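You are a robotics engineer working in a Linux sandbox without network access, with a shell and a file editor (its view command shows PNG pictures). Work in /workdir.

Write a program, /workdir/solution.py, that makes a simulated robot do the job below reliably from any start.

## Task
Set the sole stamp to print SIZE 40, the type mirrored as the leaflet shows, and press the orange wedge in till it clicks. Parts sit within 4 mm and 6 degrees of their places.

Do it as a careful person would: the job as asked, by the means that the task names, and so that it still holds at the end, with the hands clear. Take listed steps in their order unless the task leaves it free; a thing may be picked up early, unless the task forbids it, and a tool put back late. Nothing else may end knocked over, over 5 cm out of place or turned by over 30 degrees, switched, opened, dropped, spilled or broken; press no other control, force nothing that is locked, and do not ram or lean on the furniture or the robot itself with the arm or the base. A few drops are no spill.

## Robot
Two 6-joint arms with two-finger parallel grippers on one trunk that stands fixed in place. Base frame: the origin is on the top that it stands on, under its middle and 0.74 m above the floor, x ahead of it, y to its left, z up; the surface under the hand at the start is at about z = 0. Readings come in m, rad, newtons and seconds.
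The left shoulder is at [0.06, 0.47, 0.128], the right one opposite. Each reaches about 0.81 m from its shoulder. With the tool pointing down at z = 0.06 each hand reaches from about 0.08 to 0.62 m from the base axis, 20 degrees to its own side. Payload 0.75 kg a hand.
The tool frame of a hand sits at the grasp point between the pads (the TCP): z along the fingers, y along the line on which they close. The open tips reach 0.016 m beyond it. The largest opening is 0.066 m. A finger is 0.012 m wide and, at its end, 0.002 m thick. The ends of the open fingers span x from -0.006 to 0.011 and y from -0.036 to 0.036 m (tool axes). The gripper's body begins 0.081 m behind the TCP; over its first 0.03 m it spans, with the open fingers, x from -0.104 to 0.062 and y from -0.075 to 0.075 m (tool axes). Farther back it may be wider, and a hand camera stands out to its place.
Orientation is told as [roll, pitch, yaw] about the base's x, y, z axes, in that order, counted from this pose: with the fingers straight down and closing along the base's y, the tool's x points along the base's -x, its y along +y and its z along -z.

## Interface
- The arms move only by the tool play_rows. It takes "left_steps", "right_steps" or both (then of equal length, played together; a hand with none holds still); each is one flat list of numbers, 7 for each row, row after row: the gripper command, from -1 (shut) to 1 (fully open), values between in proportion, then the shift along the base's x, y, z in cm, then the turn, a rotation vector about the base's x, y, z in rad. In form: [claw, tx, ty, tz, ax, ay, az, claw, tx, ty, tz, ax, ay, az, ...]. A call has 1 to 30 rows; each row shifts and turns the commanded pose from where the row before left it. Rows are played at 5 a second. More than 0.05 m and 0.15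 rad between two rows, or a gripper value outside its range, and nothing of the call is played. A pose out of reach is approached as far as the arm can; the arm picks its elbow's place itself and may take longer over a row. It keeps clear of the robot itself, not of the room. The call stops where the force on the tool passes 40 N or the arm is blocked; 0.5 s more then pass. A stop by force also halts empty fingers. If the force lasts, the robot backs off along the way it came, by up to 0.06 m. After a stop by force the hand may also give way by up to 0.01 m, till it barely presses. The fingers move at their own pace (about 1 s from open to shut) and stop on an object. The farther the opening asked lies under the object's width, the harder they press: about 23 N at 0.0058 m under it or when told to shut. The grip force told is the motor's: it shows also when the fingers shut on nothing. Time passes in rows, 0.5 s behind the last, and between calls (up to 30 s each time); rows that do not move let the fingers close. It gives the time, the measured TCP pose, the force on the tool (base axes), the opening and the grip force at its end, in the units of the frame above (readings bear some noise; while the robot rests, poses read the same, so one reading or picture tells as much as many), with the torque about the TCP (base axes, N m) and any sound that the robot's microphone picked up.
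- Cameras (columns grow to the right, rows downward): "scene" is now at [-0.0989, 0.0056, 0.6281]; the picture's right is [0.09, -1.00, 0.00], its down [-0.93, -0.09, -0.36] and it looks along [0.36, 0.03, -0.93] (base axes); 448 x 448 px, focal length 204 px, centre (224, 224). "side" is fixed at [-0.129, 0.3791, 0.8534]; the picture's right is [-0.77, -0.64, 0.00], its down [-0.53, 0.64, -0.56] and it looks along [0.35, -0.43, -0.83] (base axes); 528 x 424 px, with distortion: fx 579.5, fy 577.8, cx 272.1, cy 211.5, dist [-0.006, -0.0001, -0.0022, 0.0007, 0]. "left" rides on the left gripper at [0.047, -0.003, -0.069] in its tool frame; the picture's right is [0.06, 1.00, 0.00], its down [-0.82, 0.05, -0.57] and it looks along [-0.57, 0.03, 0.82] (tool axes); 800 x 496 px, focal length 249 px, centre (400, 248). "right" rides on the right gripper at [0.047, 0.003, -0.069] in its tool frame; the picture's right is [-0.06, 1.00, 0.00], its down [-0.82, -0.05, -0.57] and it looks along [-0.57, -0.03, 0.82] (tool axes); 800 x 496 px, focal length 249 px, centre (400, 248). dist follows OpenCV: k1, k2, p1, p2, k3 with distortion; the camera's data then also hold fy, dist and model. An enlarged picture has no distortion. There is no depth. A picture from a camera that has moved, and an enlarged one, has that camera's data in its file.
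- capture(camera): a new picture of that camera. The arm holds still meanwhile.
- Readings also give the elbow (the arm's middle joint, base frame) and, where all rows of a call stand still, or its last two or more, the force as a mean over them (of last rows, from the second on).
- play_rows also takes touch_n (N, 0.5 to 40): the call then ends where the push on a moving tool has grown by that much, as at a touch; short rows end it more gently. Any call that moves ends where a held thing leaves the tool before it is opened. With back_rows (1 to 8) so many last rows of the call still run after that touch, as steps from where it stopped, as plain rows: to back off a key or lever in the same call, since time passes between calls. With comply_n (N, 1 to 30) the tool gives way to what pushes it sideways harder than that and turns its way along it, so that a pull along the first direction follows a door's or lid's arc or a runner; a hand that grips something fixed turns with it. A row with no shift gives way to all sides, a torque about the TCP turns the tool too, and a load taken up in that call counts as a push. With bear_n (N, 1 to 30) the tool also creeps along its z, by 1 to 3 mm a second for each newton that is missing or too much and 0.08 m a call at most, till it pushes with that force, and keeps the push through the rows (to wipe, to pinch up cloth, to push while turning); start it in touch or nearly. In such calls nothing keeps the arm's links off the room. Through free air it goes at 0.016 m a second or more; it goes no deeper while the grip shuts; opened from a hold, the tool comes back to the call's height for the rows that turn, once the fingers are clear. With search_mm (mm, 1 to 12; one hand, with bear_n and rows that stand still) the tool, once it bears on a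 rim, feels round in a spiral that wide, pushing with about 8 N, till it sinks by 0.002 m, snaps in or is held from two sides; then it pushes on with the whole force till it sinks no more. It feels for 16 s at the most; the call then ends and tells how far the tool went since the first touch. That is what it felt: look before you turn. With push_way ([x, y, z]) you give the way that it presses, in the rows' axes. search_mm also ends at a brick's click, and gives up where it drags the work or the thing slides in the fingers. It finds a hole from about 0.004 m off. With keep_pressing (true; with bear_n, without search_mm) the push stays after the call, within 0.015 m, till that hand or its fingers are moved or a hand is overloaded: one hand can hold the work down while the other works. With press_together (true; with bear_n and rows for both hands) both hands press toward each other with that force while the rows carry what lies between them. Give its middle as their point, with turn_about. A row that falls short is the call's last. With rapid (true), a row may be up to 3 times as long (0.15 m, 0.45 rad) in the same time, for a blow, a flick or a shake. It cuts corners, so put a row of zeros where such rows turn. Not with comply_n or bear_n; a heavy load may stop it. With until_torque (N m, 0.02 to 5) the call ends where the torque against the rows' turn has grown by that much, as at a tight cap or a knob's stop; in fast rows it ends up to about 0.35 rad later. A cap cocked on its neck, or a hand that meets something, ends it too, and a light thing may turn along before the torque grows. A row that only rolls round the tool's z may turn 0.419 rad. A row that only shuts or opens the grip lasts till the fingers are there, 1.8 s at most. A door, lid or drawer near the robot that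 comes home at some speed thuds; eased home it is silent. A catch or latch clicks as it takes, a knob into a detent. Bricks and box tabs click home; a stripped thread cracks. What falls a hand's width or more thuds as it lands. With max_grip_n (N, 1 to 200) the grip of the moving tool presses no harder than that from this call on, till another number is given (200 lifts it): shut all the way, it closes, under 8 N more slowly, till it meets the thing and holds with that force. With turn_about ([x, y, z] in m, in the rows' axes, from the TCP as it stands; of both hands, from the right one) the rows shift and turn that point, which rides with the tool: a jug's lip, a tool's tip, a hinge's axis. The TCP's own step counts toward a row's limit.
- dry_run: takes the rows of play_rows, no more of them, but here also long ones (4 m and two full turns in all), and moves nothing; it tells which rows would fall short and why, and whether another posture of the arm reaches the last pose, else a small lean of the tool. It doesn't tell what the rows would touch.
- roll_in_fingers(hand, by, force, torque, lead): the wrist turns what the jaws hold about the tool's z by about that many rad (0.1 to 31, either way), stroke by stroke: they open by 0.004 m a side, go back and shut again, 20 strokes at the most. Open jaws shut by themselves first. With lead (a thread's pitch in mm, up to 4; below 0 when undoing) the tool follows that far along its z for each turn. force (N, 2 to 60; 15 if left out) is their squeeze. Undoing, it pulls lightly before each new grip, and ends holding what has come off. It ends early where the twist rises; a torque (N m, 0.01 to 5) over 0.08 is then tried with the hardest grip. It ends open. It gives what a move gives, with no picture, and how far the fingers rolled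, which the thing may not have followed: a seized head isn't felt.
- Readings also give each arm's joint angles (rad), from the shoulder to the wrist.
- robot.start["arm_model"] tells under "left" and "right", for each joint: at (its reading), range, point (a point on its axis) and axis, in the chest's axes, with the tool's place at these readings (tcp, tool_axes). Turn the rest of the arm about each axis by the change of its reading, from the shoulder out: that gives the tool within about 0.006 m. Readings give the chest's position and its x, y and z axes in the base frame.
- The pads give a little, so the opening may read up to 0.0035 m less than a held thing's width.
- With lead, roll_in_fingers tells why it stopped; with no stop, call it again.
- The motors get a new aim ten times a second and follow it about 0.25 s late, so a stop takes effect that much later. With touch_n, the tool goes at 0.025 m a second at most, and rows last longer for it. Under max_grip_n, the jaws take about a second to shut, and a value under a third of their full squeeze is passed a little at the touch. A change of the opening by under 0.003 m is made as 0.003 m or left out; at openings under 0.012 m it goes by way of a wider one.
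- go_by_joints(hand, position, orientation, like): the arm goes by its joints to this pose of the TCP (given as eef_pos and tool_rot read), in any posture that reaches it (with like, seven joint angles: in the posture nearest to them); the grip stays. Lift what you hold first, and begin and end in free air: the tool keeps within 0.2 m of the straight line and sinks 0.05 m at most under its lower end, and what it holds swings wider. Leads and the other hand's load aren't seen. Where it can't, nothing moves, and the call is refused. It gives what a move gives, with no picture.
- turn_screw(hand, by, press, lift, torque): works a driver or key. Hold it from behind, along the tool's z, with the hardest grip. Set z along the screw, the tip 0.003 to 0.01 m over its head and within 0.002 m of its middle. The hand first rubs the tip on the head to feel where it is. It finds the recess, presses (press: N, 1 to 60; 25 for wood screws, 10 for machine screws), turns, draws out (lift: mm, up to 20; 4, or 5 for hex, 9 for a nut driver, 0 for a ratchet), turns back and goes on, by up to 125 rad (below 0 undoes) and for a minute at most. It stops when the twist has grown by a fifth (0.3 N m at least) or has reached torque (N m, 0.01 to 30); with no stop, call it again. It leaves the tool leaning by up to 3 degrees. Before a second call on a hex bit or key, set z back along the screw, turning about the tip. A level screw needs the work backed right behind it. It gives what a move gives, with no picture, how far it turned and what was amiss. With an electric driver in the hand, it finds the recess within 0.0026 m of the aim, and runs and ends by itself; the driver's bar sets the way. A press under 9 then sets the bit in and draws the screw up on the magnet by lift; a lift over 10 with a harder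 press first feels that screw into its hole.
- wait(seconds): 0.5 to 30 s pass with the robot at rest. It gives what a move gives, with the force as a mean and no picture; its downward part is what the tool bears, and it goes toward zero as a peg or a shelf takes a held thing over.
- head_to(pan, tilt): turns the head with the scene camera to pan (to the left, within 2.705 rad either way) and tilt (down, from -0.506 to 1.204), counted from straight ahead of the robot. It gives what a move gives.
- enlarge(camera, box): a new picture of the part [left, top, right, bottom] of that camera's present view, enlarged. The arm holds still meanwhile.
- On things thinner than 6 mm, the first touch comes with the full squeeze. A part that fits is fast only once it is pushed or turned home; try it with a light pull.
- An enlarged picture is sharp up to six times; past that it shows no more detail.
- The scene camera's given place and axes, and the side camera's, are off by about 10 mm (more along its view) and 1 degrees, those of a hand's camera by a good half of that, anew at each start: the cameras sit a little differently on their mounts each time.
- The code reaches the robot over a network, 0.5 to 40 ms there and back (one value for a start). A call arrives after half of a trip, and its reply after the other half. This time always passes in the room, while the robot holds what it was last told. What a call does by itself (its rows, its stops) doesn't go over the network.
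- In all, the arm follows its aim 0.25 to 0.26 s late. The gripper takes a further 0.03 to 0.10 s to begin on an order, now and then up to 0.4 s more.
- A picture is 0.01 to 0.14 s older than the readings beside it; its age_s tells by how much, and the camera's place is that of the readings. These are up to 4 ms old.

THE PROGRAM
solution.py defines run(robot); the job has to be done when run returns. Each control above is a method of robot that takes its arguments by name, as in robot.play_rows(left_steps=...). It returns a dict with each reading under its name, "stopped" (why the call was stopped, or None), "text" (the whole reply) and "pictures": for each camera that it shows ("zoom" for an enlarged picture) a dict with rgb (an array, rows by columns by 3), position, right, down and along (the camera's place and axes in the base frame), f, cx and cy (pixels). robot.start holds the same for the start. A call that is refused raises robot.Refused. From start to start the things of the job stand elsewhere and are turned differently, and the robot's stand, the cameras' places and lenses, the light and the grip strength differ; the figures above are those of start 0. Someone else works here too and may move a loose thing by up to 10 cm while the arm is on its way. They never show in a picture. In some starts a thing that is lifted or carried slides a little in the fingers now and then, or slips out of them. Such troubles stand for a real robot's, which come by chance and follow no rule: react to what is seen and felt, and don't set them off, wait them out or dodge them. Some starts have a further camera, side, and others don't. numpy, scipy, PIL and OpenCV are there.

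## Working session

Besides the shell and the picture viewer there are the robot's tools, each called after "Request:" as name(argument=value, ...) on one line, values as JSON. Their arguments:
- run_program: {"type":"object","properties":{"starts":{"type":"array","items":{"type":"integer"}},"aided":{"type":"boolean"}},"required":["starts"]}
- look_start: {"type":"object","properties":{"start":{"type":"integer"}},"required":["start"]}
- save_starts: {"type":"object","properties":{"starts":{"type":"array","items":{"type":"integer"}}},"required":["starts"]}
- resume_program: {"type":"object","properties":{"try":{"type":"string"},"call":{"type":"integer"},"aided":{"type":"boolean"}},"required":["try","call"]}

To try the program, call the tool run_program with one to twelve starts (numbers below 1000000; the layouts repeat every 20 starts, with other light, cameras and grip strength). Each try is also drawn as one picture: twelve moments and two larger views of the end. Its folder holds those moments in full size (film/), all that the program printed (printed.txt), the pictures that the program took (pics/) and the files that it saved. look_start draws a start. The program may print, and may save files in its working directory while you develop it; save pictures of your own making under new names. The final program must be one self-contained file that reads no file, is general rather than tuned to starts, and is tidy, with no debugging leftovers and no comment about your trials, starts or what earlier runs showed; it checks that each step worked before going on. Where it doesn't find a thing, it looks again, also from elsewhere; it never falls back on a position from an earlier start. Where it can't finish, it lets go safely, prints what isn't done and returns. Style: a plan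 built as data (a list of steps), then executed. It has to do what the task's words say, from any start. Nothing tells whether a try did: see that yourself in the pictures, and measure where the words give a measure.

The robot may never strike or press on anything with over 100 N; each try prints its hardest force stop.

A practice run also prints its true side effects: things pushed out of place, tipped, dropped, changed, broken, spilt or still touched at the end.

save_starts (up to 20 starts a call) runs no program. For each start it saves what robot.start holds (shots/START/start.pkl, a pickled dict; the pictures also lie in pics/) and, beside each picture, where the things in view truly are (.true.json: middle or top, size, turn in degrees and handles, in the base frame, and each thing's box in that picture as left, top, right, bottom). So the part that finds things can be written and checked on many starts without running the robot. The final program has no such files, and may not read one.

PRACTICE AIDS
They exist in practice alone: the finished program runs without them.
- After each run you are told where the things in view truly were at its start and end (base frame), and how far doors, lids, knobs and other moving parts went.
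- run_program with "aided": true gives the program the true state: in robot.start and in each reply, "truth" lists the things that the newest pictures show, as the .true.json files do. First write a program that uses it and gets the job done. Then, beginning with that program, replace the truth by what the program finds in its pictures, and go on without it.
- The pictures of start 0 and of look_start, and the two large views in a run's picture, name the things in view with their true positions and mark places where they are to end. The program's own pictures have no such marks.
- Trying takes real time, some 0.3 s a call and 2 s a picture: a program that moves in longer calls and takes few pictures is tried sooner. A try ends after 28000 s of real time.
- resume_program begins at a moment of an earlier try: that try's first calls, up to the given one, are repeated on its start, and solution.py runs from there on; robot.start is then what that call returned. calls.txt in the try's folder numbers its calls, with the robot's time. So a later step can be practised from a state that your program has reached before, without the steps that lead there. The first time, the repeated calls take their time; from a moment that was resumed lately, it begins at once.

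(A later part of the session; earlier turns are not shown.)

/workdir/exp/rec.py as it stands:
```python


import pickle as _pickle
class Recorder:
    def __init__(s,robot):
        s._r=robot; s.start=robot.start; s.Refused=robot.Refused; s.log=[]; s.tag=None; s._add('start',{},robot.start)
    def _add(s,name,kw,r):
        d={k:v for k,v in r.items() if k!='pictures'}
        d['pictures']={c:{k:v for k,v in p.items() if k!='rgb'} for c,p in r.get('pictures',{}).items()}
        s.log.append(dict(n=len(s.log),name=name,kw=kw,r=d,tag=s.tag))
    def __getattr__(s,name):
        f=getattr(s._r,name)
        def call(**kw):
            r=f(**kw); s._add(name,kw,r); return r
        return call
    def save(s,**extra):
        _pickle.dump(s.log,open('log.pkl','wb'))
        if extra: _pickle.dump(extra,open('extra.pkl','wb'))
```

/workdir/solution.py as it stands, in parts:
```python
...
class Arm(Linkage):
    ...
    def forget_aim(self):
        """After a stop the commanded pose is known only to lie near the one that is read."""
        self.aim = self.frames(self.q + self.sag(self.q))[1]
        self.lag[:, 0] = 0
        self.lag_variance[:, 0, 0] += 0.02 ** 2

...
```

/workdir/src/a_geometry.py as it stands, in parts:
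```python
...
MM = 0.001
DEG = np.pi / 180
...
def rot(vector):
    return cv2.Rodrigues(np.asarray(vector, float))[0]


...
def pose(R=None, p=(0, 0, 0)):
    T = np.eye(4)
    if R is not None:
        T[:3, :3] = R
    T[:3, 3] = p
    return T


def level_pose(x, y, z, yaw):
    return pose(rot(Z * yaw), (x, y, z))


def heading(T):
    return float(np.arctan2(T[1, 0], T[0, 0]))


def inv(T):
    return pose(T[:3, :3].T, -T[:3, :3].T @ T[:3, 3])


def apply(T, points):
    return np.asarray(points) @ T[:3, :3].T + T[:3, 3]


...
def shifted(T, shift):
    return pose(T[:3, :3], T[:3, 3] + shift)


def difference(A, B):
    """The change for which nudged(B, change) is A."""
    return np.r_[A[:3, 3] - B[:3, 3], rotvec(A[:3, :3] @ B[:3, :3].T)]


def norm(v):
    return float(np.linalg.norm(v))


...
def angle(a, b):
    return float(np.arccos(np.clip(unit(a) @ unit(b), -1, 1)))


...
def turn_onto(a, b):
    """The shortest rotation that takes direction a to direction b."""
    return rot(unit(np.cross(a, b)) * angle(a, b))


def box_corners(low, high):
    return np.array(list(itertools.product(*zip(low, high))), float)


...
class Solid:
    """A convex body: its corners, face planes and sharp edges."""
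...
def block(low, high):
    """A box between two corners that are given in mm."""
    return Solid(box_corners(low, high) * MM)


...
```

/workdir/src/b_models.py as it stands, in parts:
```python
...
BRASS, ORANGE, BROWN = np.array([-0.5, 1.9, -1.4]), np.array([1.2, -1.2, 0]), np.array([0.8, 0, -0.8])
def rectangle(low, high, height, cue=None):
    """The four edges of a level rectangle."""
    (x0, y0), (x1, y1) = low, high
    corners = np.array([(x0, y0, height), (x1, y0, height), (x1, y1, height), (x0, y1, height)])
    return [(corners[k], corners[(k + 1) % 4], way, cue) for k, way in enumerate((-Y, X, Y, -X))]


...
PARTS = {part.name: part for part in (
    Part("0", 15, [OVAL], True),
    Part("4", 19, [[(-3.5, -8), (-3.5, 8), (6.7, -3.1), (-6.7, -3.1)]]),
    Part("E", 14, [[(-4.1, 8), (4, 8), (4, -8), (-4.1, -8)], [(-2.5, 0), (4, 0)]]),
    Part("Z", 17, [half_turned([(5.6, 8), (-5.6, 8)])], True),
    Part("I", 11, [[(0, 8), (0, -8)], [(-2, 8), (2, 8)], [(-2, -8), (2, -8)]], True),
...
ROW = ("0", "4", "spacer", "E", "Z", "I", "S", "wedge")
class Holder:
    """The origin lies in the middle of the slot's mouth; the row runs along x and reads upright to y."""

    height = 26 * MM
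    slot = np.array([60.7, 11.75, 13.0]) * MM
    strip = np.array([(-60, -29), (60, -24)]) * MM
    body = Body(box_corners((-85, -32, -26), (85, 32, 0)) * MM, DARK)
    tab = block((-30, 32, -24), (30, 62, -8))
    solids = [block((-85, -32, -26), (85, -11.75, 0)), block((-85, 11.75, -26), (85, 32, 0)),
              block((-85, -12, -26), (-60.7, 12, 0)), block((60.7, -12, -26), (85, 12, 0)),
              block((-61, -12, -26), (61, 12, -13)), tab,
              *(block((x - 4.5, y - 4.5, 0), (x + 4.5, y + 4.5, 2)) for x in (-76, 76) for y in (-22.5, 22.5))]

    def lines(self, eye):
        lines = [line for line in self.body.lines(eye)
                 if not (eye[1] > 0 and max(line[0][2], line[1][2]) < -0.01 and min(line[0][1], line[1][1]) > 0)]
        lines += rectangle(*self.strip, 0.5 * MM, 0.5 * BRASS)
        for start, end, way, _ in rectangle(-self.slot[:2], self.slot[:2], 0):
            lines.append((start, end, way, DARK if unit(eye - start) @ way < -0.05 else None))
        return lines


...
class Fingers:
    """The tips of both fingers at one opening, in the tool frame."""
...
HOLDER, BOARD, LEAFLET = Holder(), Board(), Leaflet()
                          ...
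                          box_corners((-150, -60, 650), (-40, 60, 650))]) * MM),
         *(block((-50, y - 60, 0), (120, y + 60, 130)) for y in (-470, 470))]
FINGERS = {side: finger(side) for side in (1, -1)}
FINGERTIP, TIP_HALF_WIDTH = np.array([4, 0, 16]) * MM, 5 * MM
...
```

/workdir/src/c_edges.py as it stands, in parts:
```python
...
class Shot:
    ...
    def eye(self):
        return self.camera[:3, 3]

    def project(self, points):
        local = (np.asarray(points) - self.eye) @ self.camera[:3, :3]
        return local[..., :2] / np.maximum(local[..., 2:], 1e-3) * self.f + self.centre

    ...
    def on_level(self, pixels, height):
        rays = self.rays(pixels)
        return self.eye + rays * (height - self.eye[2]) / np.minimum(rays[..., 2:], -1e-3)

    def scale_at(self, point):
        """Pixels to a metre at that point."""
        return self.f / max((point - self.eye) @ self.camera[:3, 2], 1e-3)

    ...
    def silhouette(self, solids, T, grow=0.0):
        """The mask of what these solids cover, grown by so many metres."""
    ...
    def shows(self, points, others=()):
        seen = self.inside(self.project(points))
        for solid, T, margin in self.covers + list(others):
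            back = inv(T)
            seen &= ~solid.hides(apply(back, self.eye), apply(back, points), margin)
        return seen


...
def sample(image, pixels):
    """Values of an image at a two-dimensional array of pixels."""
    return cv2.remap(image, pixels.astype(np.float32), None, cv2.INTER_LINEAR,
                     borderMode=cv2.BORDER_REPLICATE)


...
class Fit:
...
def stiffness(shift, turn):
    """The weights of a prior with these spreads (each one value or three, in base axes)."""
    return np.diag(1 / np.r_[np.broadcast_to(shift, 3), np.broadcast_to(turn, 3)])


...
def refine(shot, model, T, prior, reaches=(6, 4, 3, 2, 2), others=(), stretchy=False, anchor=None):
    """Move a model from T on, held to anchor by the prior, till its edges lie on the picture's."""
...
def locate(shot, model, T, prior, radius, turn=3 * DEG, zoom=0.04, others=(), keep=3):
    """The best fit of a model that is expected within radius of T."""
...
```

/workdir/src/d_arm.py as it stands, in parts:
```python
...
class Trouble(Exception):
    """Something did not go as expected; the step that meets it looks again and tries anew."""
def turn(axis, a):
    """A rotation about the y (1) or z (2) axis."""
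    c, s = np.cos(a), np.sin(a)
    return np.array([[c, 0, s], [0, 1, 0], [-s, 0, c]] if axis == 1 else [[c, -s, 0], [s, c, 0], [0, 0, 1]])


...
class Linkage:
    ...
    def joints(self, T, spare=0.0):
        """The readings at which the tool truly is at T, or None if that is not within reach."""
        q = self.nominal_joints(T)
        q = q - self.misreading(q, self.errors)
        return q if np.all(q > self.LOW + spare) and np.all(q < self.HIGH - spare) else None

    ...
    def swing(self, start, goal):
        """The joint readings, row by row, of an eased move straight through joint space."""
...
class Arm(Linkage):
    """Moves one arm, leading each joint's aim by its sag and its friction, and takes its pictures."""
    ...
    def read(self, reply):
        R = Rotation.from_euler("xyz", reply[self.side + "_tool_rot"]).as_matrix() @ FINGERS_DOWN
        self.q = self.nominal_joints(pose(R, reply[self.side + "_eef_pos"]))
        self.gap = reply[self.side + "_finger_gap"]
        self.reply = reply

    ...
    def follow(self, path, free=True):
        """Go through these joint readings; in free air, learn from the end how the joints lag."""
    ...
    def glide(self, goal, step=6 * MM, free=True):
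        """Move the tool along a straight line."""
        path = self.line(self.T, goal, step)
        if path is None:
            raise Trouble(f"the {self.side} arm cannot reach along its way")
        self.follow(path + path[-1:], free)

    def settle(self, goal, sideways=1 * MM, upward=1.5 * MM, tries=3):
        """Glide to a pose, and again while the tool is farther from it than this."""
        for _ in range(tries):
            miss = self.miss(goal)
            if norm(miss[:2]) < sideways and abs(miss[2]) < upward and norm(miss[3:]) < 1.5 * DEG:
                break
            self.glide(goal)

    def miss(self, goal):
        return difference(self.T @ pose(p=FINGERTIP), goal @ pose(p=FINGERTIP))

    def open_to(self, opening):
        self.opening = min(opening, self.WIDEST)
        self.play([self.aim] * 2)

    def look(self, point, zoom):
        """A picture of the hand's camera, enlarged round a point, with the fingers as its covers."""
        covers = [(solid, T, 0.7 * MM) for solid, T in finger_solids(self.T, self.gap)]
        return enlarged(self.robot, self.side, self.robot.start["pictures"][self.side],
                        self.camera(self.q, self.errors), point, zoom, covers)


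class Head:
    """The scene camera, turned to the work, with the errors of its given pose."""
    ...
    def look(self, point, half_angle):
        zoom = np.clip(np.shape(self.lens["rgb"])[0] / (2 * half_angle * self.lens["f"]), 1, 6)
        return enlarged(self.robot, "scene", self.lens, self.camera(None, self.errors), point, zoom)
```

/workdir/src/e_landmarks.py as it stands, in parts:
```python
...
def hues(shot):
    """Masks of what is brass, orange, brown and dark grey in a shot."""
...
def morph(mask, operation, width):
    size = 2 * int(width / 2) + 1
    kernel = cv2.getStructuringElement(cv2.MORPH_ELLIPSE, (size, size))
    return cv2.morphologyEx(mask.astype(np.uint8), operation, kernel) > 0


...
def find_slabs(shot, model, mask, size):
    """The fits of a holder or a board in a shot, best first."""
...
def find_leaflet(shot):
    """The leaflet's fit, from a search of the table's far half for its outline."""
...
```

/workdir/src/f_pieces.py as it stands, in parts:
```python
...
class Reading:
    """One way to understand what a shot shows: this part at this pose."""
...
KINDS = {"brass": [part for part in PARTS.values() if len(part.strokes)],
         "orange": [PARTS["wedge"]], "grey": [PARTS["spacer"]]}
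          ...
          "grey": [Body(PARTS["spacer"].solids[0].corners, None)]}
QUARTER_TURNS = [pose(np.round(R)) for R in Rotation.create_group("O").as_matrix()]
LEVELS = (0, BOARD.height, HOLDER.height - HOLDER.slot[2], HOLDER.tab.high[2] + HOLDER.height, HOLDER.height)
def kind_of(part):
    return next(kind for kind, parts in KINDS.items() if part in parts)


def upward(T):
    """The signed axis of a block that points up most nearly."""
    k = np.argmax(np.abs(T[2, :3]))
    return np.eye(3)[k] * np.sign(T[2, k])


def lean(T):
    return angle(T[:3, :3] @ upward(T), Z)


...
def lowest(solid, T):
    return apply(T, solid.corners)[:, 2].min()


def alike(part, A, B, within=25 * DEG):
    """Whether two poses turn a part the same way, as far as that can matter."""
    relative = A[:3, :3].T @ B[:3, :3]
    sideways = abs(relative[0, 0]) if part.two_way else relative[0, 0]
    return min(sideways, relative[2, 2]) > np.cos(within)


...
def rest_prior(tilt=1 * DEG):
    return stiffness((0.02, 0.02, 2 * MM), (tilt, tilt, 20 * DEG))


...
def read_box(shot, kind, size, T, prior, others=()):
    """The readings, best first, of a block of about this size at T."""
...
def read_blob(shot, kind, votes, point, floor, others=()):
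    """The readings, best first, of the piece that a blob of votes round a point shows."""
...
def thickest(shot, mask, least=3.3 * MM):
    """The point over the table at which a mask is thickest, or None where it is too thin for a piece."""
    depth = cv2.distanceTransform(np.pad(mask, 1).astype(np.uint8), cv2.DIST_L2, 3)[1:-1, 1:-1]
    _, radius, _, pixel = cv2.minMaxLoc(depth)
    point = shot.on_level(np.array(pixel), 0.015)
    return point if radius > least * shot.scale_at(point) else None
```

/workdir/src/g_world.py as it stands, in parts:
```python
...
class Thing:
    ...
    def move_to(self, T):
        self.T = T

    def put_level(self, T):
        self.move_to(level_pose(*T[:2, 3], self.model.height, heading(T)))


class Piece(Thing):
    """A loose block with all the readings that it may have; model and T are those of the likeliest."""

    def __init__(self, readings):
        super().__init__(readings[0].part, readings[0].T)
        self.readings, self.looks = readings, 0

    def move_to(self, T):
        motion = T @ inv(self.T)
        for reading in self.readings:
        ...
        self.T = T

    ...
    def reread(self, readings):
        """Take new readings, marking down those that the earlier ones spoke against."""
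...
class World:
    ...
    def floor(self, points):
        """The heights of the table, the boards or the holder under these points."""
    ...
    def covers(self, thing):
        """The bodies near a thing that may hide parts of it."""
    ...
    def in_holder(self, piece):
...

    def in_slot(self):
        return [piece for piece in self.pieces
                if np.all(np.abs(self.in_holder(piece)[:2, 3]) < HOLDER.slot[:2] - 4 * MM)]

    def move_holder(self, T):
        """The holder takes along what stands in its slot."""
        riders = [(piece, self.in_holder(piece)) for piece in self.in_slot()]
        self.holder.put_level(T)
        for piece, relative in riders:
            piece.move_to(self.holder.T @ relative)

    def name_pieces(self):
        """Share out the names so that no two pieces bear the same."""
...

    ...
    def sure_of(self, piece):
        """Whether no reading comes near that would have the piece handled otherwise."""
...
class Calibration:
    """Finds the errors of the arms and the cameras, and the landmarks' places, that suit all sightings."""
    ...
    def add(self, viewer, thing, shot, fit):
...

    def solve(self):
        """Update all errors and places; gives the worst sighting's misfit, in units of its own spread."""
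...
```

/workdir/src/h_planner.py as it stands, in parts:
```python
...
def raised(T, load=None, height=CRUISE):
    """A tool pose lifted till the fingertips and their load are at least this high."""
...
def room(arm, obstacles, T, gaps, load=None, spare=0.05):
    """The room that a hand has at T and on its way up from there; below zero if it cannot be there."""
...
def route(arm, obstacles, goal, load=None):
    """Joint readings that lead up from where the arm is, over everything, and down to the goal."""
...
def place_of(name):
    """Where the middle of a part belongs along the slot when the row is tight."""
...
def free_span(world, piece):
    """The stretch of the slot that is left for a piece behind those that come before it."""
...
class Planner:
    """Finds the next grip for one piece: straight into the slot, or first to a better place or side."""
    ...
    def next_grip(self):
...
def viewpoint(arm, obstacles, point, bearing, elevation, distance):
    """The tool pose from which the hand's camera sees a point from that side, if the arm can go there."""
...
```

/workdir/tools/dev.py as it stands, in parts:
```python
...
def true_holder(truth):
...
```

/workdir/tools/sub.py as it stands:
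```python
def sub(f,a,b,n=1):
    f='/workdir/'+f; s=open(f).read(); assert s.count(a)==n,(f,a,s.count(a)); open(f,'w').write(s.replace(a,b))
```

```bash
cd /workdir && python3 - <<'E'
exec(open('/workdir/tools/sub.py').read())
sub('src/b_models.py','''         *(block((-50, y - 60, 0), (120, y + 60, 130)) for y in (-470, 470))]''','''         *(Solid(np.array([(60 + r * np.cos(a), y + r * np.sin(a), z) for a in np.arange(22.5, 360, 45) * DEG
                           for r, z in ((95, 0), (75, 70), (40, 140))]) * MM) for y in (-470, 470))]''')
sub('src/f_pieces.py','''QUARTER_TURNS = [pose(np.round(R)) for R in Rotation.create_group("O").as_matrix()]''','''QUARTER_TURNS = sorted((pose(np.round(R)) for R in Rotation.create_group("O").as_matrix()), key=np.trace)[::-1]''')
sub('src/g_world.py','''        self.holder.put_level(T)
''','''        self.holder.T = T
''')
sub('src/g_world.py','''
    def put_level(self, T):
        self.move_to(level_pose(*T[:2, 3], self.model.height, heading(T)))
''','')
sub('src/g_world.py','''class Piece(Thing):''','''def on_table(model, T):
    return level_pose(*T[:2, 3], model.height, heading(T))


class Piece(Thing):''')
E
cat > src/i_looking.py <<'E'


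# ---------------------------------------------------------------- looking

WORK_MIDDLE = np.array([0.36, 0, 0])
WIDE_VIEW, NEAR_VIEW = 0.62, 0.21
FINGER_VIEW_GAP = 43 * MM


class Observer:
    """Keeps the picture of the world up to date, moving the arms to look where that is needed."""

    def __init__(self, robot):
        self.robot = robot
        self.arms = [Arm(robot, side) for side in ("left", "right")]
        self.world = World()
        self.head = None

    def park(self, arm):
        if norm(difference(arm.T, arm.home)) > 0.15:
            home = arm.swing(arm.q, arm.joints(arm.home))
            arm.follow(route(arm, self.world.obstacles(), arm.home) if self.world.leaflet else home)

    def travel(self, arm, goal, piece=None, hold=None):
        for other in self.arms:
            if other is not arm:
                self.park(other)
        arm.follow(route(arm, self.world.obstacles(without=piece), goal, piece and (piece.model, hold)))

    def overview(self):
        """A wide shot with the arms out of the way, and the fits of the leaflet, holders and boards in it."""
        for arm in self.arms:
            self.park(arm)
        self.head = self.head or Head(self.robot)
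        shot = self.head.look(WORK_MIDDLE, WIDE_VIEW)
        leaflet, masks = find_leaflet(shot), hues(shot)
        if leaflet.support < 0.6:
            raise Trouble("the leaflet is not in view")
        beside = ~shot.silhouette(LEAFLET.solids, leaflet.T)
        return (shot, leaflet, find_slabs(shot, HOLDER, masks["grey"] & beside, (0.17, 0.07))[:1],
                find_slabs(shot, BOARD, masks["brown"] & beside, (0.18, 0.17)))

    def calibrate(self):
        """Look at the fingers, the holder and the boards from several sides to learn the robot's errors."""
        world, calibration = self.world, Calibration()
        shot, leaflet, holders, boards = self.overview()
        if not holders:
            raise Trouble("the holder is not in view")
        world.leaflet, world.holder = Thing(LEAFLET, on_table(LEAFLET, leaflet.T)), Thing(HOLDER, holders[0].T)
        world.boards = [Thing(BOARD, fit.T) for fit in boards]
        for thing, fit in zip((world.holder, *world.boards), holders + boards):
            calibration.add(self.head, thing, shot, fit)
        calibration.solve()
        for arm in self.arms:
            self.sight_fingers(arm, calibration)
            nearest = sorted(world.boards, key=lambda board: norm(board.T[:3, 3] - arm.shoulder))[:1]
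            views = [(thing, T) for thing in (*nearest, world.holder) for T in self.views_round(arm, thing)]
            if sum(self.sight_landmark(arm, thing, T, calibration) for thing, T in views) < 3:
                raise Trouble(f"the {arm.side} camera saw too few landmarks")
        world.doubt = 0.0

    def sight_fingers(self, arm, calibration):
        arm.open_to(FINGER_VIEW_GAP)
        shot = arm.look(apply(arm.T, 6 * MM * Z), 3.0)
        shot.covers = []
        fit = locate(shot, Fingers(arm.gap), arm.T, stiffness(0.012, 1.5 * DEG), 0.015, zoom=0.12, keep=5)
        arm.opening = arm.WIDEST
        if fit.support < 0.5:
            raise Trouble(f"the {arm.side} fingers were not made out")
        calibration.add(arm, None, shot, fit)
        calibration.solve()

    def views_round(self, arm, thing):
        """Up to three tool poses, far apart in their roll, from which to look at a landmark."""
        obstacles = self.world.obstacles()
        views = [viewpoint(arm, obstacles, thing.T[:3, 3], bearing, 68 * DEG, 0.24)
                 for bearing in np.arange(0, 360, 20) * DEG]
        views = sorted((T for T in views if T is not None), key=lambda T: arm.joints(T)[5])
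        views = [T for T in views if abs(arm.joints(T)[5]) < 2.3]
        views = [views[k] for k in sorted({0, len(views) // 2, len(views) - 1})] if views else []
        return views if thing is self.world.holder else views[::2][::-1]

    def sight_landmark(self, arm, thing, T, calibration):
        self.travel(arm, T)
        shot = arm.look(thing.T[:3, 3], 1.7)
        fit = locate(shot, thing.model, thing.T, stiffness(0.03, 4 * DEG), 0.04, 6 * DEG, 0.08, keep=4)
        if fit.support < 0.55 or fit.seen < 0.5:
            return False
        calibration.add(arm, thing, shot, fit)
        if calibration.solve() > 8:
            raise Trouble("the views of the landmarks disagree")
        return True

    def survey(self):
        """Bring the landmarks up to date, forget the pieces that have gone and read the new ones."""
        world = self.world
        shot, leaflet, holders, boards = self.overview()
        world.leaflet.T = on_table(LEAFLET, leaflet.T)
        for fit in holders:
            if norm(difference(on_table(HOLDER, fit.T), world.holder.T) * (1, 1, 0, 0, 0, 0.1)) > 4 * MM:
                world.move_holder(on_table(HOLDER, fit.T))
        for board in world.boards:
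            for fit in sorted(boards, key=lambda fit: norm(fit.T[:2, 3] - board.T[:2, 3]))[:1]:
                if 4 * MM < norm(fit.T[:2, 3] - board.T[:2, 3]) < 0.15:
                    board.T = on_table(BOARD, fit.T)
        masks = piece_masks(shot, WORK_MIDDLE)
        world.pieces = [piece for piece in world.pieces if seems_there(shot, masks, piece)]
        points = np.array([point for _, _, point in self.blobs(shot, 0)]).reshape(-1, 3)
        while len(points):
            first = points[np.argmin(points[:, 1])]
            near = np.abs(points - first - (0, 0.09, 0))[:, 1] < 0.1
            near &= points[:, 0] < points[near, 0].min() + 0.22
            self.scan(self.head.look((points[near].min(axis=0) + points[near].max(axis=0)) / 2, NEAR_VIEW))
            points = points[~near]

    def blobs(self, shot, border):
        """The kind, votes and place of each blob that no known thing accounts for, as the reading goes on."""
        world = self.world
        middle = shot.on_level(shot.size / 2, 0)
        masks = piece_masks(shot, middle)
        masks["brass"] &= ~shot.silhouette([HOLDER.strip], world.holder.T, 2 * MM)
        masks["grey"] = specks(masks["grey"] & ~shot.silhouette(HOLDER.solids, world.holder.T, 3 * MM),
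                               (45 * MM * shot.scale_at(middle)) ** 2)
        screens = [(solid, world.leaflet.T, 0.01) for solid in LEAFLET.solids]
        for kind, mask in masks.items():
            passed = np.zeros(mask.shape, np.uint8)
            while kind == "brass" or not world.piece(KINDS[kind][0].name):
                known = np.zeros_like(mask)
                for piece in world.pieces:
                    known |= shot.silhouette([piece.model], piece.T, 2 * MM)
                point = thickest(shot, mask & ~known & (passed == 0))
                if point is None:
                    break
                pixel, scale = shot.project(point), shot.scale_at(point)
                cv2.circle(passed, [int(v) for v in pixel], int(11 * MM * scale) + 1, 1, -1)
                if (-0.1 < point[0] < 0.6 and abs(point[1]) < 0.58 and shot.inside(pixel, border * scale)
                        and shot.shows(point[None], screens)[0]):
                    yield kind, np.where(known, 0, 2 * mask - 1).astype(np.float32), point

    def scan(self, shot):
        """Add the pieces that a shot shows and that are not known yet."""
        for kind, votes, point in self.blobs(shot, 18 * MM):
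            others = self.world.covers(Thing(KINDS[kind][0], pose(p=point)))
            readings = read_blob(shot, kind, votes, point, self.world.floor, others)
            if readings and readings[0].score > (0.6 if kind == "grey" else 0.35):
                self.world.pieces.append(Piece(readings))
        self.world.name_pieces()

    def search(self, name):
        """Look over the table, with the head's camera and then with the hands', till a part shows up."""
        self.survey()
        places = [np.array([x, y, 0]) for y in (0.1, -0.1, 0.3, -0.3, 0.5, -0.5) for x in (0.36, 0.14)]
        for place in places:
            if not self.world.piece(name):
                self.scan(self.head.look(place, NEAR_VIEW))
        for place, bearings in itertools.product(places, ((0, 60, -60, 120), (180, -120, 90, -90))):
            view = None if self.world.piece(name) else self.find_view(place, np.array(bearings) * DEG, 65 * DEG, 0.25)
            if view:
                self.travel(*view)
                self.scan(view[0].look(place, 1.5))
        if not self.world.piece(name):
            raise Trouble(f"the {name} is nowhere to be seen")

    def find_view(self, point, bearings, elevation, distance):
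        """An arm and a tool pose from which its camera sees a point from the first bearing that can be had."""
        obstacles = self.world.obstacles()
        for bearing, arm in itertools.product(bearings, sorted(self.arms, key=lambda arm: norm(arm.shoulder - point))):
            T = viewpoint(arm, obstacles, point, bearing, elevation, distance)
            if T is not None:
                return arm, T
        return None

    def inspect(self, piece):
        """Take a close look at a doubtful piece; a type that lies is looked in the face."""
        lying = not upward(piece.T)[2]
        face = np.arctan2(piece.T[1, 2], piece.T[0, 2]) if lying else heading(piece.T)
        bearings = face + (np.array([0, 25, -25, 50, -50, 180, 140, -140, 90, -90]) + 20 * piece.looks) * DEG
        piece.looks += 1
        elevation, distance = (48 * DEG, 0.17) if lying and len(piece.model.strokes) else (62 * DEG, 0.15)
        view = self.find_view(piece.T[:3, 3], bearings, elevation, distance)
        if view:
            view[0].opening = Arm.WIDEST
            self.travel(*view)
            self.examine(view[0], piece)

    def refit_holder(self, shot, load=()):
        """Take the holder's pose as this shot has it, so that what the hand does next agrees with the shot."""
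        holder = self.world.holder
        fit = locate(shot, HOLDER, holder.T, stiffness((0.01, 0.01, 3 * MM), (0.5 * DEG, 0.5 * DEG, 3 * DEG)),
                     0.012, 0, 0, self.world.covers(holder) + list(load))
        if fit.support < 0.5:
            raise Trouble("the holder is not where it was")
        self.world.move_holder(fit.T)

    def examine(self, arm, piece):
        """Read a piece, and refit its neighbours, from where the hand is."""
        world, kind = self.world, kind_of(piece.model)
        at_holder = world.floor(piece.T[None, :3, 3])[0] > BOARD.height
        shot = arm.look(piece.T[:3, 3], 1.8 if at_holder else 2.5)
        if at_holder:
            self.refit_holder(shot)
        others, prior = world.covers(piece), rest_prior(12 * DEG if lean(piece.T) > 5 * DEG else 1.5 * DEG)
        fit = locate(shot, piece.model, piece.T, prior, 6 * MM if at_holder else 12 * MM, 8 * DEG, 0, others)
        readings = read_box(shot, kind, piece.model.size, fit.T, prior, others) if fit.support > 0.3 else []
        if not readings or readings[0].score < 0.5:
            votes = 2 * piece_masks(shot, piece.T[:3, 3])[kind].astype(np.float32) - 1
            for solid, T, _ in others:
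                votes[shot.silhouette([solid], T) & isinstance(solid, Part)] = 0
            readings += read_blob(shot, kind, votes, piece.T[:3, 3], world.floor, others)
        if max((reading.score for reading in readings), default=0) < 0.35:
            world.pieces.remove(piece)
            raise Trouble(f"the {piece.model.name} is not where it was")
        piece.reread(readings)
        for other in world.pieces:
            if other is not piece and norm(other.T[:3, 3] - piece.T[:3, 3]) < 0.06:
                fit = refine(shot, other.model, other.T, rest_prior(), (14, 9, 5, 3, 2), world.covers(other))
                if fit.support > 0.6 and fit.seen > 0.35:
                    other.move_to(fit.T)
        self.scan(shot)

    def refit_load(self, shot, arm, piece, hold):
        """The hold as a shot shows it; a piece can slide and swivel only between the pads."""
        axes = np.kron(np.eye(2), arm.T[:3, :3].T)
        prior = stiffness((4 * MM, 0.6 * MM, 3 * MM), (1 * DEG, 8 * DEG, 1 * DEG)) @ axes
        best = Fit(arm.T @ inv(hold))
        for swivel in np.array([0, 15, -15, 30, -30, 50, -50]) * DEG:
            pivot = arm.T @ pose(p=FINGERTIP)
            start = pivot @ pose(turn(1, swivel)) @ inv(pivot) @ arm.T @ inv(hold)
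            best = max(best, locate(shot, piece.model, start, prior, 6 * MM, 0, 0), key=lambda fit: fit.support)
            if best.support > 0.65:
                break
        if best.support < 0.4:
            raise Trouble(f"the {piece.model.name} was not made out between the fingers")
        return inv(best.T) @ arm.T
E
cat >> src/f_pieces.py <<'E'


def piece_masks(shot, point):
    """The masks of the three kinds of piece, with the glyphs filled in at the scale of that point."""
    masks = hues(shot)
    masks["brass"] = morph(masks["brass"], cv2.MORPH_CLOSE, 4 * MM * shot.scale_at(point))
    return {kind: masks[kind] for kind in KINDS}


def specks(mask, area):
    """The mask without its blobs of more than this area."""
    _, labels, stats, _ = cv2.connectedComponentsWithStats(morph(mask, cv2.MORPH_OPEN, 3).astype(np.uint8))
    return (labels > 0) & (stats[labels, cv2.CC_STAT_AREA] < area)


def seems_there(shot, masks, piece):
    """Whether a piece's upper face shows in its colour, or lies outside the shot."""
    up = upward(piece.T)
    points = (box_corners(-piece.model.size, piece.model.size) * (1 - abs(up)) / 5 + up * piece.model.size / 2)
    pixels = shot.project(apply(piece.T, points))
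    mask = masks[kind_of(piece.model)].astype(np.float32)
    return not shot.inside(pixels).all() or sample(mask, pixels[None]).mean() > 0.55
E
cat > src/j_job.py <<'E'


# ---------------------------------------------------------------- the job

class Job(Observer):
    def __init__(self, robot):
        super().__init__(robot)
        self.carried = None
        self.clicked = False

    def find(self, name):
        """The piece of this name, after as many close looks as it takes to be sure of it."""
        for _ in range(8):
            if not self.world.piece(name):
                self.search(name)
            piece = self.world.piece(name)
            if self.world.sure_of(piece) or piece.looks >= 3:
                break
            self.inspect(piece)
        return piece

    def seated(self, name, slack=7 * MM):
        """Whether a part stands on the slot's floor, the right way round, no farther along than this."""
        piece = self.world.piece(name)
        if not piece:
            return False
        relative, part = self.world.in_holder(piece), piece.model
        x, y, z = relative[:3, 3] - (place_of(name), 0, part.size[2] / 2 - HOLDER.slot[2])
        return (alike(part, relative, np.eye(4), 5 * DEG) and -2.5 * MM < x < slack and abs(y) < 2.5 * MM
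                and -3 * MM < z < (11 * MM if name == "wedge" else 3 * MM))

    def set_part(self, name):
        for _ in range(10):
            piece = self.find(name)
            if self.seated(name):
                return
            grip = Planner(self.world, self.arms, piece).next_grip()
            if self.approach(piece, grip):
                self.pick_up(piece, grip)
                (self.insert if grip.into_slot else self.set_down)(piece, grip)
        raise Trouble(f"the {name} does not get into its place")

    def approach(self, piece, grip):
        """Hover over a piece and read it again; tells whether the grip still suits it."""
        arm, part, before = grip.arm, piece.model, piece.T
        load = (part, grip.hold)

        def free():
            return room(arm, self.world.obstacles(without=piece), piece.T @ grip.hold, [grip.opening], load, 0.0)

        planned = free()
        arm.opening = grip.opening
        self.travel(arm, raised(piece.T @ grip.hold))
        self.examine(arm, piece)
        change = difference(piece.T, before)
        return (piece.model is part and norm(change[:3]) < 15 * MM and norm(change[3:]) < 20 * DEG
                and free() > min(planned, LEAST_ROOM) - 0.7 * MM)

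    def pick_up(self, piece, grip):
        arm, goal = grip.arm, piece.T @ grip.hold
        top = apply(piece.T, piece.model.corners)[:, 2].max()
        arm.settle(raised(goal, height=top + 7 * MM), upward=3 * MM)
        arm.glide(goal, 4 * MM, free=False)
        if arm.miss(goal)[2] > 6 * MM:
            raise Trouble(f"the fingers met something on their way down to the {piece.model.name}")
        arm.settle(goal, 1.5 * MM, tries=2)
        inside = inv(arm.T) @ piece.T
        closing = inside[:3, :3] @ grip.hold[:3, 1]
        hold = inv(pose(turn_onto(closing, Y) @ inside[:3, :3], inside[:3, 3] * (1, 0, 1)))
        arm.open_to(0.0)
        self.carried = (arm, piece, hold)
        self.check_hold(grip)
        arm.glide(raised(goal, (piece.model, hold)))
        self.check_hold(grip)

    def check_hold(self, grip):
        if not -4.5 * MM < grip.arm.gap - grip.width < 2 * MM:
            raise Trouble(f"the fingers stand {grip.arm.gap / MM:.0f} mm apart instead of {grip.width / MM:.0f}")

    def look_at_load(self, zoom):
        """Refit the carried piece in a new shot; gives the shot and the hold."""
        arm, piece, hold = self.carried
        shot = arm.look(apply(arm.T @ inv(hold), (0, 0, 0)), zoom)
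        hold = self.refit_load(shot, arm, piece, hold)
        self.carried = (arm, piece, hold)
        piece.move_to(arm.T @ inv(hold))
        return shot, hold

    def release(self, opening, resting):
        """Open the fingers, leaving the piece at that pose, and draw the hand up."""
        arm, piece, _ = self.carried
        arm.open_to(opening)
        self.carried = None
        piece.move_to(resting)
        arm.glide(raised(arm.T, height=CRUISE + 8 * MM))

    def set_down(self, piece, grip):
        arm, _, hold = self.carried
        self.travel(arm, raised(grip.target @ hold, (piece.model, hold)), piece, hold)
        self.check_hold(grip)
        _, hold = self.look_at_load(2.5)
        goal = grip.target @ hold
        if room(arm, self.world.obstacles(without=piece), goal, [arm.gap], spare=-0.03) < 0:
            raise Trouble(f"the {piece.model.name} has slid too far in the fingers")
        arm.settle(shifted(goal, 8 * MM * Z), 3 * MM, 2 * MM)
        arm.glide(shifted(goal, -2 * MM * Z), 3 * MM, free=False)
        piece.looks = 0
        self.release(grip.opening, shifted(grip.target, arm.miss(goal)[:3] * (1, 1, 0)))

    def insert(self, piece, grip):
        world, (arm, _, hold), size = self.world, self.carried, piece.model.size
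        low, high = free_span(world, piece)
        entry = low + size[0] / 2 + np.clip((high - low - size[0]) / 2, 0, ENTRY_GAP)
        spin = np.pi * round(heading(inv(world.holder.T) @ grip.target) / np.pi)

        def slot_pose(x, foot):
            """The piece's pose with its middle at x and its foot so high over the slot's mouth."""
            return world.holder.T @ level_pose(x, 0, foot + size[2] / 2, spin)

        self.travel(arm, raised(slot_pose(entry, 0) @ hold, (piece.model, hold)), piece, hold)
        for _ in range(2):
            self.check_hold(grip)
            shot, hold = self.look_at_load(1.6)
            self.refit_holder(shot)
            arm.settle(slot_pose(entry, 5 * MM) @ hold, 0.8 * MM, 2.5 * MM, 4)
        down = SEAT_LIFT - HOLDER.slot[2]
        goal = slot_pose(entry, down) @ hold
        if room(arm, world.obstacles(without=piece), goal, [arm.gap], spare=-0.03) < -1 * MM:
            raise Trouble(f"the {piece.model.name} has slid too far in the fingers")
        arm.glide(goal, 3 * MM, free=False)
        if arm.miss(goal)[2] > 6 * MM and piece.model.name != "wedge":
            raise Trouble(f"the {piece.model.name} did not enter the slot")
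        if piece.model.name != "wedge":
            arm.settle(goal, 3 * MM, tries=2)
            arm.glide(slot_pose(place_of(piece.model.name) - 2 * MM, down) @ hold, 2 * MM, free=False)
        x = apply(inv(world.holder.T) @ arm.T @ inv(hold), (0, 0, 0))[0]
        self.release(size[1] + 10 * MM, slot_pose(max(x, place_of(piece.model.name)), -HOLDER.slot[2]))
        self.examine(arm, piece)
E
python3 - <<'E'
exec(open('/workdir/tools/sub.py').read())
sub('src/b_models.py','''    strip = np.array([(-60, -29), (60, -24)]) * MM
''','''    strip = block((-60, -29, 0), (60, -24, 0.5))
''')
sub('src/b_models.py','rectangle(*self.strip, 0.5 * MM, 0.5 * BRASS)','rectangle(self.strip.low[:2], self.strip.high[:2], self.strip.high[2], 0.5 * BRASS)')
sub('src/g_world.py','''        riders = [(piece, self.in_holder(piece)) for piece in self.in_slot()]
''','''        riders = [(piece, self.in_holder(piece)) for piece in self.in_slot()]
''')
sub('src/g_world.py','''        return [piece for piece in self.pieces
                if np.all(np.abs(self.in_holder(piece)[:2, 3]) < HOLDER.slot[:2] - 4 * MM)]''','''        return [piece for piece in self.pieces if lowest(piece.model, self.in_holder(piece)) < -3 * MM
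                and np.all(np.abs(self.in_holder(piece)[:2, 3]) < HOLDER.slot[:2])]''')
E
cat > tools/plantest.py <<'E'
exec(open('/workdir/tools/dev.py').read())
import time,pickle,json,sys
NAME={'z':'Z','s':'S','e':'E','i':'I','four':'4','nought':'0','spacer':'spacer','wedge':'wedge','seven':'7','r':'R','three':'3','l':'L'}
class FR: pass
def truth_of(s):
    D={}
    for f in glob.glob(f'/workdir/shots/{s}/pics/*.true.json'):
        for t in json.load(open(f))['things']: D[t['name']]=t
    return list(D.values())
def true_pose(t,part,flip=0):
    yaw=t['yaw']*DEG; c=np.array(t['centre']); h=t['foot_top_z'][1]-t['foot_top_z'][0]
    if t['tilt']<45: return pose(rot(Z*yaw),c)
    if part.name=='wedge':
        return pose(rot(Z*yaw)@rot(Y*t['tilt']*DEG),c)
    if abs(h-0.022)<0.0012 and part.size[0]<0.0205: return pose(rot(Z*(yaw+np.pi*flip))@rot(X*np.pi/2),c)
    return pose(rot(Z*(yaw+np.pi*flip))@rot(Y*np.pi/2),c)
def world_of(truth,flip=0):
    w=World(); w.doubt=0; w.holder=Thing(HOLDER,true_holder(truth))
    for t in truth:
        n=t['name']
        if 'board' in n: w.boards.append(Thing(BOARD,level_pose(*t['centre'][:2],0.008,t['yaw']*DEG)))
        elif 'leaflet' in n: w.leaflet=Thing(LEAFLET,level_pose(*t['centre'][:2],0,t['yaw']*DEG)@pose(p=(0,-0.0965,0)))
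        elif 'holder' not in n:
            p=PARTS[NAME[n.split()[1]]]; w.pieces.append(Piece([Reading(p,true_pose(t,p,flip),1.0)]))
    return w
def simulate(w,arms,verbose=True):
    out=[]; ok=True
    for name in ROW:
        p=w.piece(name); t0=time.time(); txt=name+':'
        try:
          for k in range(6):
            pl=Planner(w,arms,p); g=pl.next_grip(); a=g.arm; load=(p.model,g.hold)
            pit=angle((p.T@g.hold)[:3,2],-Z)/DEG; free=room(a,pl.obstacles,p.T@g.hold,[g.opening],load)
            r=route(a,w.obstacles(),raised(p.T@g.hold)); n1=len(r)
            a.q=a.joints(raised(p.T@g.hold,load),-0.04)
            r=route(a,w.obstacles(p),raised(g.target@g.hold,load),load); a.q=r[-1]
            txt+=f" {a.side[0]}{'S' if g.into_slot else 'T' if upward(p.T)@g.new_up<0.5 else 'm'}{pit:.0f}"+(f"({free/MM:.1f})" if free<3*MM else '')+(f'[{n1},{len(r)}]' if max(n1,len(r))>50 else '')
            p.move_to(g.target)
            if g.into_slot: break
          else: txt+=' LOOP'; ok=False
        except Trouble as e: txt+=' !!'+str(e); ok=False; p.move_to(w.holder.T@level_pose(place_of(name),0,0,0))
        if time.time()-t0>4: txt+=' %.0fs'%(time.time()-t0)
        out.append(txt)
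    return ok,' | '.join(out)
def fresh_arms():
    rb=FR(); rb.start=pickle.load(open('/workdir/shots/0/start.pkl','rb')); arms=[Arm(rb,h) for h in('left','right')]
    for a in arms: a.q=a.joints(a.home); a.gap=0.036
    return arms
if __name__=='__main__':
    for s in map(int,sys.argv[1:]):
        print(s,*simulate(world_of(truth_of(s),s%2),fresh_arms()),flush=True)
E
(timeout 550 python3 tools/plantest.py 0 1 2 3 4 5 6 7 8 9 > /tmp/p1.txt 2>&1 &  timeout 550 python3 tools/plantest.py 10 11 12 13 14 15 16 17 18 19 >/tmp/p2.txt 2>&1; wait); cat /tmp/p1.txt /tmp/p2.txt
```

```text
0 True 0: lm0 lT46(1.9) lS0[50,65] | 4: lS0 | spacer: lS0[69,69] | E: rS0[17,60] | Z: rS0[68,68] | I: rm0[72,10] rT44 rS0[15,64] | S: rS0 | wedge: lm0[10,80] lT38 lS0
1 True 0: lS0 | 4: lS0 | spacer: lS0 | E: rS0 | Z: rm0 rT52(1.9)[54,33] lS0 | I: rT38 rS0[29,76] | S: rS0[73,73] | wedge: lm19 lT38 lS0[52,24]
2 True 0: lS0 | 4: lS0[56,56] | spacer: lS0[85,85] | E: rS0[32,55] | Z: rm0 rT38[72,32] rS0 | I: rS0 | S: rS0 | wedge: lT46[14,124] lS0[54,34] 5s
3 True 0: lm15 lT44(1.5)[49,70] lS10[12,68] | 4: lS0 | spacer: lS0 | E: lS10 | Z: rS20 | I: rS20 | S: rT38(1.6) rS20 | wedge: lm22[52,19] lT44 lS0[15,67]
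4 True 0: lS10 | 4: lS10 | spacer: lS10[53,53] | E: rT46 rS0 | Z: rm0 rT44 rS0 | I: rS0 | S: rS0[51,51] | wedge: lT22 lS0[51,17]
5 True 0: lS0 | 4: lS0 | spacer: lm0 lT52(2.0)[52,32] lS0[49,65] | E: rS0 | Z: rS0[66,66] | I: rS0 | S: rS0 | wedge: lT38[55,31] lS0
6 True 0: lS0 | 4: lm0 lT38 lS0 | spacer: lS0 | E: rS0 | Z: rT38 rS0 | I: rS0 | S: rS0 | wedge: lT38[72,32] lS0[16,71]
7 True 0: lS0 | 4: lS0[53,53] | spacer: lS0[53,53] | E: rm0 lS20 | Z: rm0 lS10 | I: lT38 lS30 | S: rm15 rT38 lS20[30,75] | wedge: lm0 lT38 lS0
8 True 0: lT46(2.5)[51,31] lS0[72,23] | 4: lS0[54,54] | spacer: lS0[51,51] | E: rS20[27,56] | Z: rS20 | I: rm0 lS0 | S: lS30 | wedge: lT38[69,31] lS0[17,67]
9 True 0: rT46 rS20 | 4: lT38 lS20 | spacer: lS10 | E: rm0 rT44 rS0[16,53] | Z: rT46[56,32] rS0 | I: rS0 | S: rS0[65,65] | wedge: lT46[72,32] lS0
10 True 0: lS0 | 4: lS0 | spacer: lS0 | E: rm0 rT38 rS0 | Z: rT38(1.9) rS0[18,51] | I: rm0 rT52 rS0 | S: rS0 | wedge: lT38 lS0[53,84]
11 True 0: lS10 | 4: lm0 lT38 lS0 | spacer: lS0 | E: rT38(2.9) rS0 | Z: rm0 rT38 rS0 | I: rT44[74,32] rS0[74,36] | S: rS0 | wedge: lm5[75,72] lT46[10,75] lS0
12 True 0: lT44[67,33] rS20 | 4: lS0 | spacer: lm0 lT38 lS10[55,35] | E: rS0 | Z: rm0 rT38 rS0 | I: rT46 rS10[95,20] | S: rS0 | wedge: lT33(2.1) lS0
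13 True 0: lS0 | 4: lS0[55,55] | spacer: lm0 lT38 lS0 | E: rT38 lS0[71,71] | Z: rS10 | I: rm0 lS10[58,58] | S: lT38 lS10 | wedge: lT44 lS0
14 True 0: lS0 | 4: lT44[51,32] lS0[74,19] | spacer: lT44[53,35] lS0 | E: rm0 rT52 rS0 | Z: rS0 | I: rS0[55,55] | S: rS0 | wedge: lm0 lT38 lS10[52,74]
15 True 0: lS0 | 4: lS0 | spacer: lS0 | E: rS10 | Z: rm0 rT52[51,30] rS10 | I: rm0 lS20 | S: rT46 lS10 | wedge: lm0 lT38 lS0[16,66]
16 True 0: lS0 | 4: lS0 | spacer: lS0 | E: rm0(1.6) rT46[51,61] lS0 | Z: rS0[14,56] | I: rS0[81,35] | S: rS0 | wedge: lm21[55,12] lm0 lT44[50,83] lS0[51,32] 14s
17 True 0: lS0 | 4: lS0[61,61] | spacer: lS0 | E: rS0 | Z: rS0 | I: rm0[73,4] rT38[73,31] rS0 | S: rT44[70,30] rS0[15,70] | wedge: lT38[71,34] lS10[52,68]
18 True 0: lS0 | 4: lS0 | spacer: lS0 | E: rm0 rT52[74,31] lS20 | Z: rm0 lS10[60,60] | I: rm0 rm0 rT46[51,61] lS20 7s | S: rm0 lS10 | wedge: lT21 lS0
19 True 0: lS0[34,92] | 4: lS0[54,19] | spacer: lS0[18,53] | E: rS20 | Z: rS20[62,19] | I: rm0[54,10] lS20[76,77] | S: rS20 | wedge: lT46[90,32] lS0
```

```bash
cd /workdir && cat > exp/dbg.py <<'E'


import time as _time, traceback as _tb
np.set_printoptions(precision=1,suppress=True,linewidth=220)
_REC=[None]; _LINES=[]
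def _say(*a):
    _LINES.append(f'[{len(_REC[0].log)-1}] '+' '.join(str(x) for x in a))
def _rel(T): return f'{T[:3,3]/MM} up{upward(T).astype(int)} lean{lean(T)/DEG:.1f} hd{heading(T)/DEG:.1f}'
def _rd(r): return f'{r.part.name}:{"xyz"[np.abs(upward(r.T)).argmax()]}{int(upward(r.T).sum()):+d}={r.score:.2f}'
def _pc(p): return f'{p.model.name} {_rel(p.T)} '+' '.join(_rd(r) for r in sorted(p.readings,key=lambda r:-r.score)[:3])
def _hook(cls,name,after=None,before=None):
    f=getattr(cls,name)
    def g(self,*a,**k):
        if before: before(self,*a,**k)
        r=f(self,*a,**k)
        if after: after(self,r,*a,**k)
        return r
    setattr(cls,name,g)
_hook(Calibration,'add',lambda s,r,v,t,sh,fit:_say('sight',getattr(v,'side','head'),type(t.model).__name__ if t else 'fingers',f'{fit.support:.2f} {fit.seen:.2f}',(difference(fit.T,t.T if t else v.T))*1000))
_hook(Calibration,'solve',lambda s,r:_LINES.__setitem__(-1,_LINES[-1]+f' chi {r:.1f}'))
_hook(Observer,'calibrate',lambda s,r:[_say('errors',v.errors*1000) for v in s.arms+[s.head]]+[_say('holder',_rel(s.world.holder.T))])
_hook(Observer,'survey',lambda s,r:[_say('  survey',_pc(p),s.world.sure_of(p)) for p in s.world.pieces])
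_hook(Observer,'search',None,lambda s,n:_say('SEARCH',n))
_hook(Observer,'inspect',None,lambda s,p:_say('inspect',p.model.name))
_B={}
_hook(Observer,'examine',lambda s,r,a,p:_say('examined',_pc(p),'moved',difference(p.T,_B['T'])*1000,('inholder '+_rel(shifted(s.world.in_holder(p),-X*place_of(p.model.name)))) if p in s.world.in_slot() and p.model.name in ROW else ''),lambda s,a,p:_B.update(T=p.T))
_hook(World,'move_holder',None,lambda s,T:_say('  holder moved',difference(T,s.holder.T)*1000))
_hook(Planner,'next_grip',lambda s,g:_say('PLAN',s.part.name,g.arm.side,'slot' if g.into_slot else 'down '+_rel(g.target),f'pitch {angle((s.piece.T@g.hold)[:3,2],-Z)/DEG:.0f} tip',apply(g.hold,FINGERTIP)/MM,f'open {g.opening/MM:.0f} cost {g.cost/MM:.1f}'))
_hook(Observer,'refit_load',lambda s,r,sh,a,p,h:_say('  load',difference(inv(r),inv(h))*1000,f'gap {a.gap/MM:.1f}'))
def _gl(s,r,goal,step=0,free=True):
    if not free: _say('  contact glide miss',s.miss(goal)*1000,'F',np.array(s.reply[s.side+'_ft_force']))
_hook(Arm,'glide',_gl)
_hook(Arm,'settle',lambda s,r,goal,*a,**k:_say('  settled',s.miss(goal)*1000))
_hook(Arm,'open_to',lambda s,r,o:_say(f'  gap {s.gap/MM:.1f} asked {o/MM:.0f} force',s.reply[s.side+'_grip_force']))
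def _pl(s,r,*a,**k):
    extra=[l for l in s.reply['text'].split('\n') if not l.startswith(('left_','right_','clock','chest','head'))]
    extra=[l for l in extra if l.strip() and not l.startswith('Played')]
    if extra and (s.reply.get('sound') or s.reply.get('sounds') or any('short' in l or 'sound' in l.lower() for l in extra)): _say('  TEXT',extra)
_hook(Arm,'play',_pl)
_TI=Trouble.__init__
def _ti(self,*a): _say('TROUBLE',*a); _TI(self,*a)
Trouble.__init__=_ti
def _finish(robot):
    open('trace.txt','w').write('\n'.join(_LINES)+'\n'); robot.save()
E
cat > exp/e4.py <<'E'
def run(robot):
    robot=_REC[0]=Recorder(robot); t0=_time.process_time()
    try:
        job=Job(robot); job.calibrate(); job.survey()
        for name in ROW:
            job.set_part(name); print(name,'set',len(robot.log),round(_time.process_time()-t0))
        w=job.world; p=w.piece('wedge'); G=Planner(w,job.arms,p); g=min(G.seats,key=lambda g:g.cost); arm=g.arm
        hold=pose(g.hold[:3,:3],Z*0.017-g.hold[:3,:3]@FINGERTIP); arm.opening=0.0
        job.travel(arm,raised(p.T@hold,height=0.08)); arm.settle(shifted(p.T@hold,5*MM*Z))
        for f in (6,12,20,30):
            r=robot.play_rows(**{arm.side+'_steps':[-1,0,0,0,0,0,0]*12},bear_n=f); arm.read(r)
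            print(f,arm.miss(p.T@hold)*1000,[l for l in r['text'].split('\n') if not l.startswith(('left_','right_','chest','head'))],r[arm.side+'_ft_force'])
        print(r.keys())
        arm.forget_aim(); arm.glide(raised(arm.T,height=0.085)); arm.open_to(0.04); job.examine(arm,p)
        job.park(arm)
    except Exception: _tb.print_exc(); print(_tb.format_exc()[-1500:])
    finally: _finish(robot)
E
cat > tools/build.sh <<'E'
#!/bin/sh
cd /workdir; if [ -z "$1" ]; then cat src/*.py > solution.py; else cat src/*.py exp/rec.py exp/dbg.py exp/$1.py > solution.py; fi; python3 -c "import solution" && wc -l solution.py
E
chmod +x tools/build.sh; tools/build.sh e4
```

```text
1958 solution.py
```

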